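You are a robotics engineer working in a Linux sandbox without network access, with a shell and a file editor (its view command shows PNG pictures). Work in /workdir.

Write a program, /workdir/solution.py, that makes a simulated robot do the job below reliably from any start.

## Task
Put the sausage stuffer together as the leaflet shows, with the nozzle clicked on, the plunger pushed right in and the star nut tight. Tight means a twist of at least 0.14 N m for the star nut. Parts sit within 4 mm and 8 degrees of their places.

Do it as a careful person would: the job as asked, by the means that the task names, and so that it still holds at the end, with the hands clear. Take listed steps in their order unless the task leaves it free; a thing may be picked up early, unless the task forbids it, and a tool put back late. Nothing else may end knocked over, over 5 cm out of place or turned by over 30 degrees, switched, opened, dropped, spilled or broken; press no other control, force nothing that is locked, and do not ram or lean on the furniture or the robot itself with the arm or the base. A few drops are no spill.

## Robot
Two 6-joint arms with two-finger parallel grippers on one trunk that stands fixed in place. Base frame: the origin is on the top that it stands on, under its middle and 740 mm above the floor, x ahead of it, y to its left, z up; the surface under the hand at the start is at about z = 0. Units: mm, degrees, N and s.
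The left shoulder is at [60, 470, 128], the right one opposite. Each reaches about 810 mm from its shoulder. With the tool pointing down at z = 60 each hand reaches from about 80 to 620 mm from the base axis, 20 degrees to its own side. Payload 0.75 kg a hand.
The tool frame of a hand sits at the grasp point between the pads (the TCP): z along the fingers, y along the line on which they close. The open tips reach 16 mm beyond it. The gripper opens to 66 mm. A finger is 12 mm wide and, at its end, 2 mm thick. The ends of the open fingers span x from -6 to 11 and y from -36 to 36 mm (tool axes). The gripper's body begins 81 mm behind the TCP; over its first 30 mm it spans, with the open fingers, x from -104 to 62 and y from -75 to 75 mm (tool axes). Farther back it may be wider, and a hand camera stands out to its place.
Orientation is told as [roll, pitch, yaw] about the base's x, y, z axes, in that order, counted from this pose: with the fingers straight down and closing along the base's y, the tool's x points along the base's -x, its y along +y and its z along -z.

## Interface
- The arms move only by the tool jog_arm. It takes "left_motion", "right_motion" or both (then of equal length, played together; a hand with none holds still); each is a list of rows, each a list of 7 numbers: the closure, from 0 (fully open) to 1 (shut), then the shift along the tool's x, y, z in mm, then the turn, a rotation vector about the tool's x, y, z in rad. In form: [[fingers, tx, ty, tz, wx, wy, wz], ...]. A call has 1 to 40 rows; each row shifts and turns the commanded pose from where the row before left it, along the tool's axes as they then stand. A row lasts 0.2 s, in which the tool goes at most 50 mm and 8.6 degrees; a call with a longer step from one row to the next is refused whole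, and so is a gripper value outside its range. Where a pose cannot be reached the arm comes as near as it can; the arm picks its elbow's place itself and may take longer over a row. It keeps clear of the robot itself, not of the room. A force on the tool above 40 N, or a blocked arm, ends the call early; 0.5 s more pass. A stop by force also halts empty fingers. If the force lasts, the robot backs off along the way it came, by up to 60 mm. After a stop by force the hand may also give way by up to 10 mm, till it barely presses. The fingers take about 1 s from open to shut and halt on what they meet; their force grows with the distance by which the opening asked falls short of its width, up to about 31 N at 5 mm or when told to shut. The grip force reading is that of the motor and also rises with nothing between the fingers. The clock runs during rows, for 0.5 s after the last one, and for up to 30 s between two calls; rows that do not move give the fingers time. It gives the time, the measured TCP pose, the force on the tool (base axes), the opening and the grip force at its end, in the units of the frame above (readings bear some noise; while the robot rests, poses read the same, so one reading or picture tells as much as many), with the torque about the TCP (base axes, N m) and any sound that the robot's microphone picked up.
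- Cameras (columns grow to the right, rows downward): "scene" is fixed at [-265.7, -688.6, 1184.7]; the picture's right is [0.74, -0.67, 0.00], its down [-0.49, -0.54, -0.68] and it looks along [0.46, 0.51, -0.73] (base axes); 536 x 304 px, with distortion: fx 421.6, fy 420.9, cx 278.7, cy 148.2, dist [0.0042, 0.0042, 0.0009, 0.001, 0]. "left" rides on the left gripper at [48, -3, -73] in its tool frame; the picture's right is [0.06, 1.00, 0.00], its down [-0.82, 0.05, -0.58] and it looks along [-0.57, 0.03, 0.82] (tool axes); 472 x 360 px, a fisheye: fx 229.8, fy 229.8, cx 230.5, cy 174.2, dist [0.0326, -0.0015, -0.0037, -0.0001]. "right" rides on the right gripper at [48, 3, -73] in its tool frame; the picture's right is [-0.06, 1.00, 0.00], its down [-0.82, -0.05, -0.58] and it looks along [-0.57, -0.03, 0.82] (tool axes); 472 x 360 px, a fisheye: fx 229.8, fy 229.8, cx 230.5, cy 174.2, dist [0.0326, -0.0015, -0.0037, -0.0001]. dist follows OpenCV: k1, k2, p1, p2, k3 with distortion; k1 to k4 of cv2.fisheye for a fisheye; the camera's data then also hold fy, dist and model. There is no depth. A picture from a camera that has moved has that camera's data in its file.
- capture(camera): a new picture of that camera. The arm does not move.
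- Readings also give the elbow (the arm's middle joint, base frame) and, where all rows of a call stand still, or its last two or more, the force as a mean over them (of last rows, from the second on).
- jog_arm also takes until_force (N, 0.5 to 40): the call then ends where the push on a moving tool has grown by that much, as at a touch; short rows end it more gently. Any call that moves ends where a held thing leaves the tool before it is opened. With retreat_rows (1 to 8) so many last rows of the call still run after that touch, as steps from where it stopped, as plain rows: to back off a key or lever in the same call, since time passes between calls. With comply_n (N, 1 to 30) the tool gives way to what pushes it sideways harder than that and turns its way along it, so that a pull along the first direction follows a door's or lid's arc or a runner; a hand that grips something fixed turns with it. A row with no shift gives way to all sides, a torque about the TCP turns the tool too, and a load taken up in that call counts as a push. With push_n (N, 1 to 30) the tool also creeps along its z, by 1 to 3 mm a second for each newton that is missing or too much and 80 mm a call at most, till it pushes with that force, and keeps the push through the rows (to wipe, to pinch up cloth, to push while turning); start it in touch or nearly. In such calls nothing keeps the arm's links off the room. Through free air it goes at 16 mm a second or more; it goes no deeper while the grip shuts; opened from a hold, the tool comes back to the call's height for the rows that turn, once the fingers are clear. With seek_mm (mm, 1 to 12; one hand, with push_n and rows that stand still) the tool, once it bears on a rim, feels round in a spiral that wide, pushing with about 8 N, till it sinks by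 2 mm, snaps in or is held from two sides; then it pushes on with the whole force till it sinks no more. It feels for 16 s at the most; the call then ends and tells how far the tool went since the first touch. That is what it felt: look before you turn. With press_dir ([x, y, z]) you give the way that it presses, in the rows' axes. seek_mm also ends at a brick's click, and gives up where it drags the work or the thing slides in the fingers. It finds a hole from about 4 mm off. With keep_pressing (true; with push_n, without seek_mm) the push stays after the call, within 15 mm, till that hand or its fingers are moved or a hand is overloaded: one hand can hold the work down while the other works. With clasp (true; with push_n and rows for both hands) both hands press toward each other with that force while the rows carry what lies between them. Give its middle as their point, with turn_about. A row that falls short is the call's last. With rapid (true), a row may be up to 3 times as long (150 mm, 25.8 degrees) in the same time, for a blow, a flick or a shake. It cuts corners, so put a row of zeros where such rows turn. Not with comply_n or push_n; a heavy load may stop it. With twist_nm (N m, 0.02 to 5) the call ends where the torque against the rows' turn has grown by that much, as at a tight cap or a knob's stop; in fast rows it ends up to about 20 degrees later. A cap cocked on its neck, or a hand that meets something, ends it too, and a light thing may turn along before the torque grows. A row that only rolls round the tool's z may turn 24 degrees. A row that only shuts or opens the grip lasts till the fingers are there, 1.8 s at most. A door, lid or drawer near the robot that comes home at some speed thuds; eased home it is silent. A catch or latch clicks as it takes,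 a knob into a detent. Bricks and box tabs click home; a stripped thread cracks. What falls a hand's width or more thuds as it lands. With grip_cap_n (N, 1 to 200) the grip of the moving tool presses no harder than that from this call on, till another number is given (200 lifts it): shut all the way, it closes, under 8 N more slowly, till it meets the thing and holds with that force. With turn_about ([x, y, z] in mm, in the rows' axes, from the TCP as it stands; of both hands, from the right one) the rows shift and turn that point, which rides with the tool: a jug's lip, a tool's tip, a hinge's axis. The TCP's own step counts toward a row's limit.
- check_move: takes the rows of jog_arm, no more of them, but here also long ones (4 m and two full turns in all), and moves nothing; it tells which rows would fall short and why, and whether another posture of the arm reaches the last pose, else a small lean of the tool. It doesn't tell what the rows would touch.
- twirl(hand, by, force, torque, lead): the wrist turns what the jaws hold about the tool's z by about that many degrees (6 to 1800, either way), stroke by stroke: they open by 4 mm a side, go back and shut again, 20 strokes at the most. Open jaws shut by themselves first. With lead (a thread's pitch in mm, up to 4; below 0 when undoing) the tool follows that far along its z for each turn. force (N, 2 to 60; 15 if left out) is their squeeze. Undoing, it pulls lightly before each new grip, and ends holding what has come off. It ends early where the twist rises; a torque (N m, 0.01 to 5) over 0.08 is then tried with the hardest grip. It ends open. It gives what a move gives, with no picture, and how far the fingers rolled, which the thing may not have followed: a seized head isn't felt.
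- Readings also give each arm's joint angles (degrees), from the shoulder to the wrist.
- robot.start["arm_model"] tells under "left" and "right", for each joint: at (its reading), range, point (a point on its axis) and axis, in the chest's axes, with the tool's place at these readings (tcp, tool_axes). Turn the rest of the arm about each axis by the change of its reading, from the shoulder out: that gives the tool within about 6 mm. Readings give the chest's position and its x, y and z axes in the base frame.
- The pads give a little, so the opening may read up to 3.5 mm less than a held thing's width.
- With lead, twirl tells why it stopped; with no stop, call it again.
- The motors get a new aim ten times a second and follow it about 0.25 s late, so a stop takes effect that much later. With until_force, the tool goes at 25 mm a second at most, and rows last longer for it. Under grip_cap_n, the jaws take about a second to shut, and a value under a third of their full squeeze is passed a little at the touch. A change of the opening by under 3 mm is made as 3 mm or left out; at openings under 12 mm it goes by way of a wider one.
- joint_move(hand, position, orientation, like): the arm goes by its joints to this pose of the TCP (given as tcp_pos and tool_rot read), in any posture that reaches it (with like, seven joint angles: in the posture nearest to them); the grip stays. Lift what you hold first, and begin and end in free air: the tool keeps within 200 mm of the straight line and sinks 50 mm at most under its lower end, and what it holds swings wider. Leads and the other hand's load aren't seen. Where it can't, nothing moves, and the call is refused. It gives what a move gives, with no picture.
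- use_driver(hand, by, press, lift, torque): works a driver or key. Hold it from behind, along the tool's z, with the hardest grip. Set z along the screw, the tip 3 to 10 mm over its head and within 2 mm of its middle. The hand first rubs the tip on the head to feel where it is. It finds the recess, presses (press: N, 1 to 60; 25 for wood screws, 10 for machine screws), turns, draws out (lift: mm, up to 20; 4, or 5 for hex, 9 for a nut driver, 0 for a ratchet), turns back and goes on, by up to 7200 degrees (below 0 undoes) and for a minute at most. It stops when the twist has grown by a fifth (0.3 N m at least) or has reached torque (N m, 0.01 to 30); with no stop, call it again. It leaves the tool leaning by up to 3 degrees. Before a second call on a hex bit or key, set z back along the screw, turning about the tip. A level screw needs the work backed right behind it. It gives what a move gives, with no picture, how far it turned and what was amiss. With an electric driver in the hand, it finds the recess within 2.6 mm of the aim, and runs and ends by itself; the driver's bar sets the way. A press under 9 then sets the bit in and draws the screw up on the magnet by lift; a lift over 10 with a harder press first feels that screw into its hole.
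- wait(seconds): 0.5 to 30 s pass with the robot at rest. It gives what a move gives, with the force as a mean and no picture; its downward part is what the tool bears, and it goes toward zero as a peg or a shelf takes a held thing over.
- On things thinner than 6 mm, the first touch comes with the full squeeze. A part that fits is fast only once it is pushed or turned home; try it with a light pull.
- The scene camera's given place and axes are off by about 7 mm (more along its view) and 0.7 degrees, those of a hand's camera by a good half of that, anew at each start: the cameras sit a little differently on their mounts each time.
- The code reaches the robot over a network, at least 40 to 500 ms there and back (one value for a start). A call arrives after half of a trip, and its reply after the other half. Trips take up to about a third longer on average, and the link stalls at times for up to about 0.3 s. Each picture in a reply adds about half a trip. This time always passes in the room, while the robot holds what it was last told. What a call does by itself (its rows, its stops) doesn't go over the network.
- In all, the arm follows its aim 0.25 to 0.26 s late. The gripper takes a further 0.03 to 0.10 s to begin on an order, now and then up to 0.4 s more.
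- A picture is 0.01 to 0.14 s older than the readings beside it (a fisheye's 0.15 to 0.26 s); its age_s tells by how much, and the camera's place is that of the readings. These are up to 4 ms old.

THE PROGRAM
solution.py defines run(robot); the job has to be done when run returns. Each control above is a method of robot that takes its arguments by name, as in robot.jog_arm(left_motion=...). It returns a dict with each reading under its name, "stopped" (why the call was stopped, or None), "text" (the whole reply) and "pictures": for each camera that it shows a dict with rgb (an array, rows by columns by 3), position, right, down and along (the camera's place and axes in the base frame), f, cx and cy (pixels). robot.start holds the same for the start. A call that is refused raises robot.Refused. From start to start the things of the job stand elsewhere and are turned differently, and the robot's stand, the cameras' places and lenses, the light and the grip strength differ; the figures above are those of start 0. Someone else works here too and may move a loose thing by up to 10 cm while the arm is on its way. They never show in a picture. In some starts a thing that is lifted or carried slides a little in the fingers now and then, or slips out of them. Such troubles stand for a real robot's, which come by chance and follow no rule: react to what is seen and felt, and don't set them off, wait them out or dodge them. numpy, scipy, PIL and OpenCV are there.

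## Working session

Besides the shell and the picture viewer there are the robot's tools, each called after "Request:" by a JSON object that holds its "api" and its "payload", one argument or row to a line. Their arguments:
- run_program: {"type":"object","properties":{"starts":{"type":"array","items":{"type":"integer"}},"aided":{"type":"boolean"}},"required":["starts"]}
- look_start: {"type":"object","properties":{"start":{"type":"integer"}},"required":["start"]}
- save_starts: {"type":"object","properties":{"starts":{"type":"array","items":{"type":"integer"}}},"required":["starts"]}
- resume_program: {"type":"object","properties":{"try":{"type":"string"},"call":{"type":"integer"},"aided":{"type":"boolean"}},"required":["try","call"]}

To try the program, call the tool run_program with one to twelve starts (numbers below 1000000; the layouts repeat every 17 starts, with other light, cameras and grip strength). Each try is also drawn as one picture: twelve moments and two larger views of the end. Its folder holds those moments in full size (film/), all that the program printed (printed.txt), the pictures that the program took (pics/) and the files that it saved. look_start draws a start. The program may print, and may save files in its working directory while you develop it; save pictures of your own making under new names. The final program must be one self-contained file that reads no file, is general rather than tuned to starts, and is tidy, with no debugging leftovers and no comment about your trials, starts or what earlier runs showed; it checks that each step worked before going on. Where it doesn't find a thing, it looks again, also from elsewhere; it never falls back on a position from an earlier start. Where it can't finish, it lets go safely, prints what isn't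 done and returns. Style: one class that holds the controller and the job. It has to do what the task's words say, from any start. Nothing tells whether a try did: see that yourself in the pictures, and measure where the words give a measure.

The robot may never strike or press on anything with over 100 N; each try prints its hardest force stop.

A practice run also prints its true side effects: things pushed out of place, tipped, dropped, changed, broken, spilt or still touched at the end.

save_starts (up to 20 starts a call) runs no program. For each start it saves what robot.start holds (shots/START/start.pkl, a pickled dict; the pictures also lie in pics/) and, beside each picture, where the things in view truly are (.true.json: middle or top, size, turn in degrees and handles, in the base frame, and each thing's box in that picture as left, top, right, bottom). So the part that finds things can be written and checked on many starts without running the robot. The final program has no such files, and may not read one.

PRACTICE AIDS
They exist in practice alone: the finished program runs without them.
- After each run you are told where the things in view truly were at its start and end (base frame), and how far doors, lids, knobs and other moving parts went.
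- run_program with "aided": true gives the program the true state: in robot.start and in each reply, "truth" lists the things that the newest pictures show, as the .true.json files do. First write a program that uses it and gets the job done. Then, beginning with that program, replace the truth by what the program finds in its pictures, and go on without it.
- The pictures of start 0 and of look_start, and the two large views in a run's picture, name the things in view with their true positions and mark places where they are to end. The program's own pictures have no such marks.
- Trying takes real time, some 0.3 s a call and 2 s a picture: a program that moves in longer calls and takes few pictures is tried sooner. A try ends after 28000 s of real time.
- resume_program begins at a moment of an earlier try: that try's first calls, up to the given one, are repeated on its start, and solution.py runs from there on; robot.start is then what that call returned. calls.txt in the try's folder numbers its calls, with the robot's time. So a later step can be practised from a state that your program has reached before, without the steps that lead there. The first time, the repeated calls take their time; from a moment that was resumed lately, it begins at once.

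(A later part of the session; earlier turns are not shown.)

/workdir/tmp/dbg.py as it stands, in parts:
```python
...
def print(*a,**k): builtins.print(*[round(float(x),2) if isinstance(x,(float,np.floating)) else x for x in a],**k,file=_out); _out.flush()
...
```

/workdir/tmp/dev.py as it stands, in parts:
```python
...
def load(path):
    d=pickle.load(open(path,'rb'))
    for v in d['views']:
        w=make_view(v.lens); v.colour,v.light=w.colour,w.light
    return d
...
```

```bash
cd /workdir && cat src/c_things.py src/c_vision.py; ls runs | tail -20; cat runs/057_start85/printed.txt | head -40; cat runs/057_start89/printed.txt; cat runs/057_start87/printed.txt
```

```text
# ---------------------------------------------------------------- the things
# The base's x runs along the barrel toward the lever's post. Each long part has its x the same way
# as it lies on the base, but the lever, whose x runs from its hole to its handle.

ALONG_X = turn(Y, 90)
BASE_HEIGHT = 2.5    # of the board's lower edge over the table
BOARD_TOP, POST_TOP = 17.2, 72.4
BORE_Y, BORE_Z = -16.85, 65.2
STUD = np.array([128.0, 53.1, 91.7])    # its tip
PIN = np.array([92.6, 0.0, 0.0])    # on the plunger
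HOLE = np.array([-110.5, 0.0, -3.0])    # in the lever, at its lower face
HUB = np.array([0.0, 0.0, -11.0])    # the nut's lower end
SLIDING = spread((6, 0.5, 0.5), (1.5, 0.3, 0.3))    # how far off the plunger may be in its guide
TIPPING = spread((1.5, 3, 4), (3, 3, 2))    # and the lever, which may tip over the guide's edge till the nut draws it down
TIGHT, FIRM = 0.14, 0.3    # N m: the least twist for the nut, and the one aimed at


def cradle(xs, ys, slot, floor, top, bevel):
    """A plate that stands on the board, with a slot about the barrel's axis."""
    ears = [block([(x, y, z) for x in xs for y, z in ((end, floor), (end, top), (BORE_Y + side * slot, floor),
                                                      (BORE_Y + side * slot, top - bevel), (BORE_Y + side * (slot + bevel), top))])
            for side, end in zip((-1, 1), ys)]
    return joined(box(xs, ys, (BOARD_TOP, floor)), *ears, fused=True)


def finger(side):
    """A finger's hull in tool axes when the grip is shut."""
    corners = [(-1.3, 0, 16), (9.1, 0, 16), (-1.3, 1.5, 16), (9.1, 1.5, 16), (-6.5, 0, 0), (12, 0, 0),
               (-25, 7, -53), (19.5, 5.8, -38), (17, 21.7, -25), (27, 6.6, -56), (27, 28, -56), (-25, 24, -56),
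               (-25, 8, -81), (-25, 30, -81), (27, 8, -81), (27, 30, -81)]
    return block(np.array(corners) * (1, side, 1))


def fingertips(width):
    """The ends of both fingers, as they show in the hand's own camera."""
    corners = [(x, y, 16) for x in (-1.3, 9.1) for y in (0, 0.2)]
    corners += [(-14.8, 3.4, -25), (-14.8, 8.4, -25), (16.3, 4.6, -25), (16.3, 21.7, -25)]
    tips = joined(*[block((corners + Y * width / 2) * (1, side, 1)) for side in (1, -1)])
    tips.edges = tips.edges[tips.edges[:, 0, 2] > -23]
    return tips


FINGERS = {side: finger(side) for side in (1, -1)}
GRIPPER_BODY = box((-40, 62), (-75, 75), (-200, -81))
WRIST = joined(box((-104, 62), (-75, 75), (-111, -81)), box((-50, 50), (-50, 50), (-230, -111)), box((35, 62), (-17, 17), (-81, -60)))
TRUNK = lathe((0, 0), (0, 48), (70, 48), (70, 25), (500, 25), (500, 0))
SLOT = [(x, side * y, 0) for side in (1, -1) for x, y in ((-48.1, 4.9), (-17.2, 4.9), (-14.2, 1.8))[::side]]
PIN_SHAPE = moved(lathe((7.5, 3.85), (22.6, 3.85), (25.8, 2), (25.8, 0)), shift(*PIN))
SHAPES = {
    "base": joined(
        box((-161, 161), (-81.5, 81.4), (0, BOARD_TOP)),
        cradle((-135.75, -128.05), (-50.7, 17), 12.7, 53.5, 85.4, 3.9),
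        cradle((-18.8, -11), (-60.65, 26.95), 28.8, 37.2, 77, 3.8),
        cradle((43.2, 55), (-78.8, 11), 8.9, 56.1, POST_TOP, 2.9),
        moved(lathe((BOARD_TOP, 0), (BOARD_TOP, 17.3), (22.7, 17.3), (22.7, 11.7), (POST_TOP, 11.7), (POST_TOP, 3.7),
                    (STUD[2] - 0.5, 3.7), (STUD[2] - 0.5, 0)), shift(*STUD[:2]))),
    "leaflet": joined(block([(x, y, z) for x in (-215, 215) for y, z in ((0, 0), (40, 0), (165, 268), (193, 250))]),
                      box((-215, 215), (40, 193), (0, 1))),
    "barrel": moved(joined(
        lathe((-78, 0), (-78, 10), (-76.3, 11.65), (-63.5, 11.65), (-63.5, 15), (-61.3, 15), (-61.3, 12), (-51.4, 12), (-51.4, 25.9),
              (-49.4, 27.9), (47.3, 27.9), (50.2, 33), (53.4, 33), (53.4, 27.9), (78, 27.9), (78, 0)),
        rim(circle(8.8, 20) - 78 * Z, -Z), rim(circle(25, 60) + 78 * Z, Z)), ALONG_X),
    "nozzle": moved(lathe((-42.5, 0), (-42.5, 7.9), (-1.8, 9.4), (18.3, 16.95), (42.5, 16.95), (42.5, 0)), ALONG_X),
    "plunger": joined(
        moved(lathe((-108, 0), (-108, 19.4), (-104.3, 23.5), (-82, 23.5), (-82, 0)), ALONG_X),
        box((-82, 108), (-7.75, 7.75), (-7.5, 7.5)),
        PIN_SHAPE),
    "lever": joined(
        block([(x, side * y, z) for x, y in ((-124.5, 8.2), (-120.7, 12), (60, 12)) for side in (1, -1) for z in (-3, 3)]),
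        box((60, 124.4), (-10.9, 10.9), (-5, 4.1)),
        *[rim(np.array(points) + side * 3 * Z, side * Z) for side in (1, -1) for points in (circle(4.7, 12) + HOLE * X, SLOT)]),
    "nut": joined(
        block([apply(turn(Z, 60 * k + side * 3.2), (17.05, 0, z)) for k in range(6) for side in (1, -1) for z in (-2.2, 10.1)]),
        lathe((HUB[2], 0), (HUB[2], 8.5), (-2.2, 8.5)), rim(circle(4.15, 10) + HUB, -Z)),
}
# For each part: the heights at which it is looked for (lying on the table, on its rest), its width in
# the grip, how far the fingers open for it, where along it and facing which way it is taken, how far
# the fingertips reach below its middle, the lean that suits the hand, its symmetry, and the share of
# its edges that shows at least when it is held.
PARTS = {
    "barrel": Record(heights=(30, 41), width=55, gape=66, spots=(0,), facing=0, depth=10, lean=10,
                     round=True, sides=1, shows=0.5),
    "nozzle": Record(heights=(16, 30), width=33, gape=56, spots=(23,), facing=0, depth=7, lean=20,
                     round=True, sides=1, shows=0.6),
    "plunger": Record(heights=(18, 30), width=15, gape=40, spots=(15, 0, 28), facing=180, depth=11, lean=20,
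                      round=False, sides=1, shows=0.45),
    "lever": Record(heights=(6, 18), width=23, gape=40, spots=(5, 15, -5, 25, -15, 35, -25, 50), facing=180, depth=4.3, lean=5,
                    round=False, sides=1, shows=0.6),
    "nut": Record(heights=(11,), width=31, gape=50, spots=(0,), facing=0, depth=5, lean=15,
                  round=False, sides=6, shows=0.4),
}
# These may fall the wrong way up. To roll one back: the point where it is taken, its width there, how far
# the fingers open for it, which ways the hand may face from the axis that it rolls about, and the share of
# its edges that shows at least in close views.
TOPPLERS = {
    "plunger": Record(point=(-93, 0, 0), width=46, gape=57, facings=(0, 180), shows=0.42),
    "lever": Record(point=(40, 0, 0), width=6, gape=32, facings=(0, 180), shows=0.6),
    "nut": Record(point=(0, 0, 2.5), width=33, gape=52, facings=(90, -90), shows=0.42),
}
FALLEN = 32.0    # the tilt from which they count as fallen
REST_HEIGHT = 32.0    # the parts' rests have no model; none is higher than this


def lever_seat(pin):
    """Where the lever lies on the base when the plunger's pin stands at this point."""
    return shift(*STUD[:2], POST_TOP) @ turn(Z, heading(pin - STUD)) @ shift(*-HOLE)


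SEATS = {"barrel": shift(-75.9, BORE_Y, BORE_Z), "nozzle": shift(-180.5, BORE_Y, BORE_Z), "plunger": shift(-16, BORE_Y, BORE_Z - 0.7),
         "nut": shift(*STUD[:2], POST_TOP + 6) @ shift(*-HUB)}
SEATS["lever"] = lever_seat(apply(SEATS["plunger"], PIN))


# ---------------------------------------------------------------- pictures

CHANNEL_WEIGHTS = np.float32([1, 2, 2])    # of brightness, redness and blueness


def project(view, points):
    """The pixels of points given in the camera's axes."""
    k = view.lens["dist"]
    radius = np.hypot(points[..., 0], points[..., 1]) + 1e-9
    off_axis = np.arctan2(radius, points[..., 2])
    square = np.minimum(off_axis, 1.45) ** 2
    scale = off_axis * (1 + square * (k[0] + square * (k[1] + square * (k[2] + square * k[3])))) / radius
    return points[..., :2] * scale[..., None] * (view.lens["f"], view.lens["fy"]) + (view.lens["cx"], view.lens["cy"])


def sample(image, pixels, outside=0):
    """Reads an image between its pixels; `pixels` is an array of rows by columns by 2."""
    return cv2.remap(image, pixels.astype(np.float32), None, cv2.INTER_LINEAR, borderValue=(outside,) * 4)


def make_view(picture):
    """A picture with its camera's pose as read. Tones are told by ratios (`colour`), edges by `light`."""
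    rgb = cv2.GaussianBlur(picture["rgb"].astype(np.float32), (0, 0), 0.7) + 12
    colour, light = (np.dstack([image.mean(2), image[..., 0] - image[..., 1], image[..., 2] - image[..., 1]])
                     for image in (np.log(rgb), rgb ** 1.5))
    axes = Rotation.from_matrix(np.array([picture["right"], picture["down"], picture["along"]]).T).as_matrix()
    rows, columns = np.indices(rgb.shape[:2])
    free = np.hypot(columns - picture["cx"], rows - picture["cy"]) < 1.13 * picture["f"]    # the lens's circle
    foot = 42 if np.percentile(picture["rgb"][-6:], 90) < 45 else 3    # the gripper's body may show at the lower edge
    free[:3] = free[-foot:] = free[:, :3] = free[:, -3:] = False
    return Record(lens=picture, colour=colour, light=light * CHANNEL_WEIGHTS, blocked=np.uint8(~free),
                  read=frame(axes, picture["position"]), edge_maps=None, tones=None)


def cover(view, body, pose, border=0):
    """Where a shape covers the picture, with a border of so many pixels."""
    covered, into = np.zeros_like(view.blocked), inv(view.pose) @ pose
    for corners in body.corners:
        facets = apply(into, corners[ConvexHull(corners).simplices])
        shares = np.linspace(0, 1, 8, endpoint=False)[:, None]
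        outlines = facets[:, :, None] + shares * (np.roll(facets, -1, 1) - facets)[:, :, None]
        for points in outlines.reshape(len(facets), -1, 3):
            if points[:, 2].max() > 0:
                points[:, 2] = np.maximum(points[:, 2], 0)
                cv2.fillPoly(covered, [np.round(project(view, points)).astype(np.int32)], 1)
    return cv2.dilate(covered, cv2.getStructuringElement(cv2.MORPH_ELLIPSE, (2 * border + 1,) * 2))


def seen_edges(view, body, pose, hiders):
    """The edge samples that the view should show: points, pixels, normals and weights."""
    into = inv(view.pose) @ pose
    eye = inv(into)[:3, 3]
    points, tangents = outline(body, eye)
    pixels = project(view, apply(into, points))
    keep = sample(view.blocked, pixels[None], 1)[0] == 0
    keep[keep] = ~hidden(body, eye, points[keep], -0.35)
    for other, place in hiders:
        relative = inv(place) @ pose
        keep[keep] = ~hidden(other, apply(relative, eye), apply(relative, points[keep]), 0.7)
    points, pixels = points[keep], pixels[keep]
    along = (project(view, apply(into, points + 0.1 * tangents[keep])) - pixels) * 10 * SAMPLE_STEP
    return Record(points=points, pixels=pixels, normals=unit(along[:, ::-1] * (1, -1)), into=into,
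                  weights=np.minimum(np.linalg.norm(along, axis=1) / 4, 1.5))


def strength(step):
    """How surely a step of this contrast is an edge, from 0 to 1."""
    return step ** 2 / (step ** 2 + 0.1 ** 2)


def nearest_edges(view, seen, reach):
    """For each expected edge sample, how many pixels to its side the picture has an edge, and how surely."""
    offsets = np.arange(-int(2.5 * reach) - 2, int(2.5 * reach) + 2.1, 0.5)
    lines = seen.pixels[:, None] + offsets[:, None] * seen.normals[:, None]
    aside = seen.normals[:, None, ::-1] * (1, -1)
    profiles = sum(sample(view.light, lines + k * aside) for k in (-1, 0, 1))
    steps = np.linalg.norm(profiles[:, 4:] - profiles[:, :-4], axis=2)
    before, middle, after = steps[:, :-2], steps[:, 1:-1], steps[:, 2:]
    peaks = (middle >= before) & (middle > after) & (sample(view.blocked, lines, 1)[:, 3:-3] == 0)
    places = offsets[3:-3] + 0.25 * np.clip((before - after) / np.minimum(before + after - 2 * middle, -1e-6), -1, 1)
    scores = peaks * strength(1.3 * middle / (profiles[:, 5:-1, 0] + profiles[:, 1:-5, 0] + 1)) * np.exp(-0.5 * (places / reach) ** 2)
    best = np.arange(len(scores)), scores.argmax(1)
    return places[best], scores[best] * seen.weights


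def edge_terms(view, body, pose, hiders, reach):
    """Matches a shape's edges to the picture, looking about `reach` pixels to their sides.

    Gives the normal equations for a twist of the pose, the weight of the edges that were found and
    that of all edges in view.
    """
    seen = seen_edges(view, body, pose, hiders)
    if len(seen.points) < 8:
        return np.zeros((6, 6)), np.zeros(6), 0.0, 0.0
    places, weights = nearest_edges(view, seen, reach)
    slopes = np.stack([((project(view, apply(seen.into, seen.points + 0.05 * axis)) - seen.pixels) * seen.normals).sum(1) / 0.05
                       for axis in (X, Y, Z)], axis=1)
    slopes = np.c_[slopes, np.cross(seen.points, slopes)]
    weighted = slopes.T * weights / (1.5 * reach) ** 2
    return weighted @ slopes, weighted @ places, weights.sum(), seen.weights.sum()


def fit(body, pose, views, hiders, prior, reaches=(4, 3, 2, 1.5, 1, 1, 1)):
    """Fits a shape's pose to its edges in the views, each of whose cameras may be off by its slack.

    `prior` is the covariance of the given pose in its own axes. The result has the pose, the share
    of the edges that were found (`support`), their `weight` and the pose's `information`.
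    """
    start, own = pose, np.zeros((len(views), 6))
    for reach in reaches:
        information, pull, terms, found, total = np.zeros((6, 6)), np.zeros(6), [], 0.0, 1e-9
        for view, offset in zip(views, own):
            matrix, vector, weight, size = edge_terms(view, body, pose @ twist(offset), hiders, reach)
            carry = adjoint(inv(pose) @ view.pose)
            slack = carry @ view.slack @ carry.T
            give = np.linalg.inv(np.eye(6) + matrix @ slack)
            terms.append((slack, give @ matrix, give @ (vector + matrix @ offset)))
            information, pull, found, total = information + terms[-1][1], pull + terms[-1][2], found + weight, total + size
        stiffness = np.linalg.inv(prior)
        step = np.linalg.solve(information + stiffness, pull - stiffness @ untwist(inv(start) @ pose))
        pose = pose @ twist(step)
        own = [slack @ (vector - matrix @ step) for slack, matrix, vector in terms]
    return Record(pose=pose, support=found / total, weight=found, information=(information + information.T) / 2)


def edge_maps(view):
    """For eight directions, how much of an edge runs across that direction near each pixel."""
    if view.edge_maps is None:
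        right, down = (cv2.Sobel(view.colour * CHANNEL_WEIGHTS, -1, *order) / 4 for order in ((1, 0), (0, 1)))
        maps = np.array([strength(np.linalg.norm(right * np.cos(a) + down * np.sin(a), axis=2)) for a in np.arange(8) * np.pi / 8])
        maps = np.array([cv2.GaussianBlur(m, (0, 0), 1.2) for m in maps - 0.7 * np.roll(maps, 4, axis=0)])
        view.edge_maps = np.where(view.blocked, 0.15, maps)
    return view.edge_maps


def best_match(body, pose, views, hiders, doubt):
    """Of many poses scattered about the given one, with the covariance `doubt`, the one that matches best."""
    chance = np.random.default_rng(0)
    for scale in (1.2, 0.4):
        steps = np.r_[np.zeros((1, 6)), chance.multivariate_normal(np.zeros(6), doubt * scale ** 2, 1500, check_valid="ignore")]
        trials = np.tile(np.eye(4), (len(steps), 1, 1))
        trials[:, :3, :3], trials[:, :3, 3] = Rotation.from_rotvec(steps[:, 3:]).as_matrix(), steps[:, :3]
        trials, scores = pose @ trials, np.zeros(len(steps))
        for view in views:
            seen, maps = seen_edges(view, body, pose, hiders), edge_maps(view)
            pick = slice(None, None, len(seen.points) // 250 + 1)
            into = inv(view.pose) @ trials
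            pixels = project(view, seen.points[pick] @ into[:, :3, :3].transpose(0, 2, 1) + into[:, None, :3, 3])
            pixels = np.clip(np.round(pixels).astype(int), 0, np.array(maps.shape[:0:-1]) - 1)
            bins = np.round(np.arctan2(*seen.normals[pick].T[::-1]) * 8 / np.pi).astype(int) % 8
            scores += maps[bins, pixels[..., 1], pixels[..., 0]] @ seen.weights[pick] * pick.step
        pose = trials[np.argmax(scores)]
    return pose


def match(body, pose, views, hiders, doubt):
    """Finds a shape near a pose that is known only roughly."""
    fits = [fit(body, best_match(body, pose, views, hiders, doubt), views, hiders, doubt),
            fit(body, pose, views, hiders, doubt, (9, 7, 5, 4, 3, 2, 1.5, 1, 1, 1))]
    return max(fits, key=lambda result: result.weight * result.support)
054_start72
054_start73
054_start75
055_start75
056_start77
056_start78
056_start79
056_start80
056_start81
056_start82
056_start83
056_start84
057_start85
057_start86
057_start87
057_start88
057_start89
057_start90
057_start91
057_start92
Setback while putting the plunger in: the plunger does not show in the fingers
Setback while putting the plunger in: the plunger does not show in the fingers
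Setback while putting the plunger in: stopped in row 3 (right hand): the force on the tool passed its limit at 47 N (the readings are from after the stop); the commanded pose is now the measured one
Setback while putting the plunger in: the plunger does not show in the fingers
Setback while putting the plunger in: stopped in row 5 (right hand): the force on the tool passed its limit at 55 N (the readings are from after the stop); the commanded pose is now the measured one
Setback while putting the plunger in: the plunger does not show in the fingers
Setback while putting the plunger in: stopped in row 5 (right hand): the force on the tool passed its limit at 56 N (the readings are from after the stop); the commanded pose is now the measured one
Not done: putting the plunger in, pushing the plunger right in, putting the lever on, checking lever and plunger, starting the nut, tightening the nut, checking the nozzle again, checking lever and plunger again
Setback while clearing the hands: stopped in row 4 (right hand): the force on the tool passed its limit at 51 N (the readings are from after the stop); the commanded pose is now the measured one
Setback while clearing the hands: stopped in row 5 (right hand): the force on the tool passed its limit at 50 N (the readings are from after the stop); the commanded pose is now the measured one
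Setback while clearing the hands: stopped in row 4 (right hand): the force on the tool passed its limit at 53 N (the readings are from after the stop); the commanded pose is now the measured one
Setback while clearing the hands: stopped in row 5 (right hand): the force on the tool passed its limit at 53 N (the readings are from after the stop); the commanded pose is now the measured one
Setback while clearing the hands: stopped in row 5 (right hand): the force on the tool passed its limit at 53 N (the readings are from after the stop); the commanded pose is now the measured one
Setback while clearing the hands: stopped in row 5 (right hand): the force on the tool passed its limit at 54 N (the readings are from after the stop); the commanded pose is now the measured one
Setback while clearing the hands: stopped in row 4 (right hand): the force on the tool passed its limit at 51 N (the readings are from after the stop); the commanded pose is now the measured one
Setback while seating the barrel: the barrel lies out of reach
Setback while seating the barrel: the barrel lies out of reach
Setback while seating the barrel: the barrel lies out of reach
Setback while seating the barrel: the barrel lies out of reach
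Setback while seating the barrel: the barrel lies out of reach
Setback while seating the barrel: the barrel lies out of reach
Setback while seating the barrel: the barrel lies out of reach
Not done: seating the barrel, moving the nut aside, clicking the nozzle on, checking the nozzle, putting the plunger in, pushing the plunger right in, putting the lever on, checking lever and plunger, starting the nut, tightening the nut, checking the nozzle again, checking lever and plunger again
Setback while putting the lever on: stopped in row 6 (left hand): the held thing left the tool; the commanded pose is now the measured one
Setback while putting the lever on: the left arm falls short
Setback while putting the lever on: the left arm falls short
Setback while putting the lever on: the left arm falls short
Setback while putting the lever on: stopped in row 7 (left hand): the held thing left the tool; the commanded pose is now the measured one
Setback while putting the lever on: stopped in row 6 (left hand): the held thing left the tool; the commanded pose is now the measured one
The stuffer is put together.
```

```bash
cd /workdir && ls runs/057_start85 runs/057_start85/film; ls runs/057_start85/pics | tail -30; cat tmp/pv.py; wc -l runs/057_start85/calls.txt; grep -n capture runs/057_start85/calls.txt | tail -30
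```

```text
runs/057_start85:
calls.txt
film
film.png
pics
printed.txt
solution.py

runs/057_start85/film:
00_0s.png
01_25s.png
02_54s.png
03_84s.png
04_109s.png
05_152s.png
06_189s.png
07_245s.png
08_304s.png
09_403s.png
10_500s.png
11_603s.png
291_left.json
291_left.png
295_left.json
295_left.png
301_left.json
301_left.png
305_left.json
305_left.png
308_left.json
308_left.png
336_left.json
336_left.png
341_right.json
341_right.png
345_right.json
345_right.png
354_right.json
354_right.png
358_right.json
358_right.png
366_right.json
366_right.png
371_right.json
371_right.png
377_right.json
377_right.png
390_right.json
390_right.png
401_right.json
401_right.png
# usage: pv.py [-c cols] run t0 t1 [step] : montage of the program's pictures taken between these robot times
import sys,glob,cv2,numpy as np,re
a=sys.argv[1:]; cols=4; s=1.0
while a[0][0]=='-':
    if a[0]=='-c': cols=int(a[1])
    if a[0]=='-s': s=float(a[1])
    a=a[2:]
run=f'/workdir/runs/{a[0]}'
caps=[(int(l.split()[0]),float(l.split()[1])) for l in open(run+'/calls.txt') if 'capture' in l]
pics=sorted(glob.glob(run+'/pics/*.png'),key=lambda p:int(re.search(r'/(\d+)_',p.split('pics')[1]).group(1)))
pics=pics[len(pics)-len(caps):]
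if ',' in a[1]: want=[int(x) for x in a[1].split(',') if x]; sel=[(c,p) for c,p in zip(caps,pics) if c[0] in want]
else: sel=[(c,p) for c,p in zip(caps,pics) if float(a[1])<=c[1]<=float(a[2])][::int(a[3]) if len(a)>3 else 1]
ims=[]
for c,p in sel:
    im=cv2.resize(cv2.imread(p),None,fx=s,fy=s,interpolation=cv2.INTER_AREA if s<1 else cv2.INTER_CUBIC); cv2.putText(im,'%d %ds %s'%(c[0],c[1],p.split('_')[-1][0]),(5,18),0,.55,(0,255,255),2); ims.append(im)
while len(ims)%cols: ims.append(ims[0]*0)
cv2.imwrite('/workdir/tmp/a.png',np.vstack([np.hstack(ims[i:i+cols]) for i in range(0,len(ims),cols)])); print(len(sel),len(caps),len(pics))
410 runs/057_start85/calls.txt
151:151 251.6 s capture
154:154 254.4 s capture
161:161 262.1 s capture
166:166 272.4 s capture
180:180 295.6 s capture
184:184 304.9 s capture
187:187 307.9 s capture
191:191 323.2 s capture
204:204 335.0 s capture
209:209 339.6 s capture
219:219 349.7 s capture
224:224 361.1 s capture
237:237 383.4 s capture
241:241 391.7 s capture
246:246 405.7 s capture
253:253 412.5 s capture
257:257 416.4 s capture
263:263 423.3 s capture
266:266 427.0 s capture
269:269 430.2 s capture
296:296 462.5 s capture
300:300 473.1 s capture
304:304 480.7 s capture
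313:313 489.6 s capture
317:317 493.3 s capture
324:324 501.0 s capture
329:329 508.0 s capture
335:335 514.1 s capture
347:347 528.5 s capture
358:358 540.5 s capture
```

```bash
cd /workdir && python3 tmp/pv.py -c 3 -s 1.0 057_start85 460 545
```

```text
10 65 65
```

View /workdir/tmp/a.png

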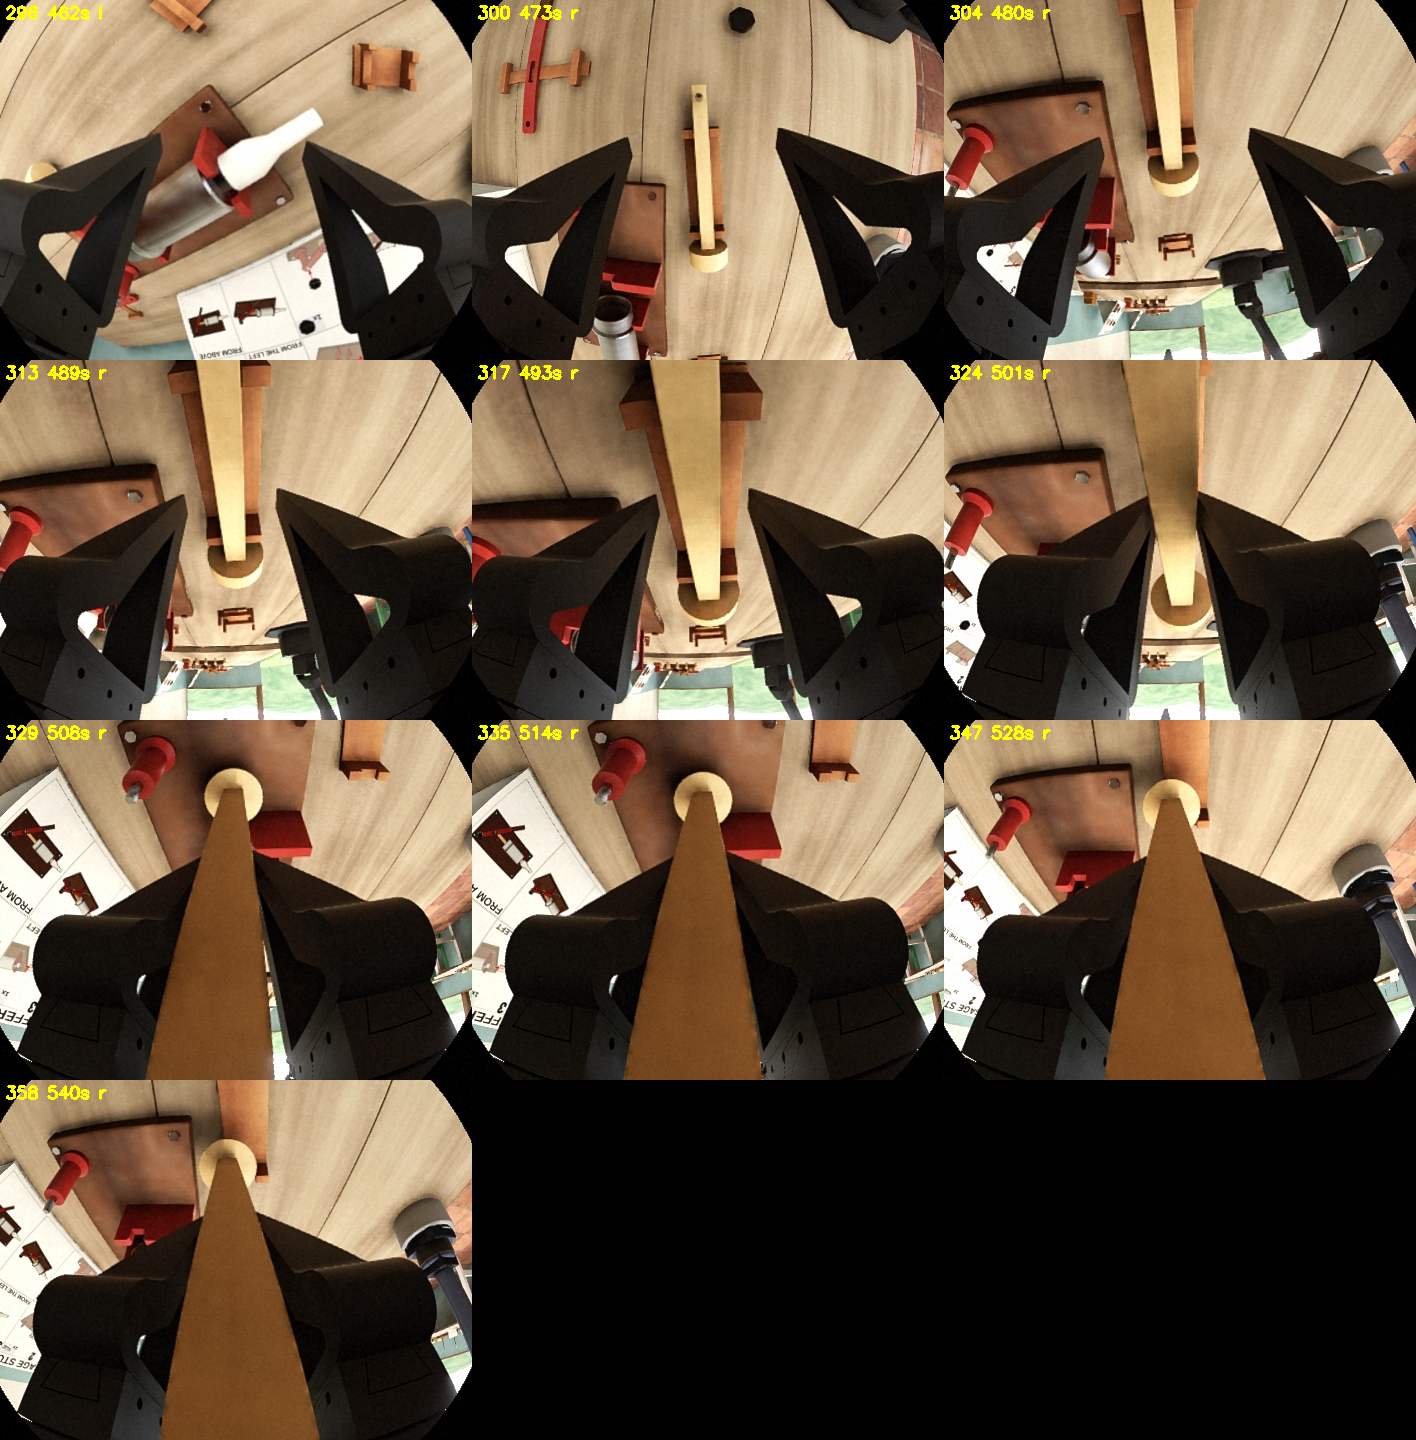

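```bash
cd /workdir && sed -n 318,345p runs/057_start85/calls.txt | cut -c1-200; python3 - <<'E'
import json,glob,numpy as np
for n in ('354','358','366','371','377','390'):
    j=json.load(open(f'runs/057_start85/pics/{n}_right.json')); print(n,{k:np.round(j[k],2).tolist() for k in ('position','along','down')})
E
```

```text
318 494.4 s jog_arm
319 495.3 s jog_arm
320 496.1 s jog_arm
321 497.7 s jog_arm
322 499.8 s jog_arm
323 500.9 s wait
324 501.0 s capture
325 503.2 s jog_arm
326 505.6 s jog_arm
327 506.8 s jog_arm
328 507.9 s wait
329 508.0 s capture
330 509.7 s jog_arm
331 510.5 s jog_arm
332 512.0 s jog_arm
333 512.8 s jog_arm
334 514.0 s wait
335 514.1 s capture
336 515.6 s jog_arm
337 516.4 s jog_arm
338 517.6 s jog_arm
339 518.4 s jog_arm
340 521.4 s jog_arm
341 522.5 s jog_arm
342 523.8 s jog_arm
343 524.6 s jog_arm
344 525.8 s jog_arm
345 527.2 s jog_arm
354 {'position': [312.9, -211.7, 131.3], 'along': [-0.06, 0.81, -0.58], 'down': [0.01, 0.59, 0.81]}
358 {'position': [311.7, -211.8, 97.0], 'along': [-0.05, 0.81, -0.58], 'down': [-0.0, 0.58, 0.81]}
366 {'position': [309.2, -213.2, 148.6], 'along': [-0.05, 0.82, -0.57], 'down': [-0.01, 0.57, 0.82]}
371 {'position': [418.7, -153.1, 214.6], 'along': [0.07, 0.83, -0.55], 'down': [0.05, 0.55, 0.84]}
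377 {'position': [417.2, -153.2, 214.6], 'along': [0.07, 0.83, -0.55], 'down': [0.04, 0.55, 0.83]}
390 {'position': [314.1, -214.2, 215.8], 'along': [-0.02, 0.84, -0.55], 'down': [-0.03, 0.55, 0.84]}
```

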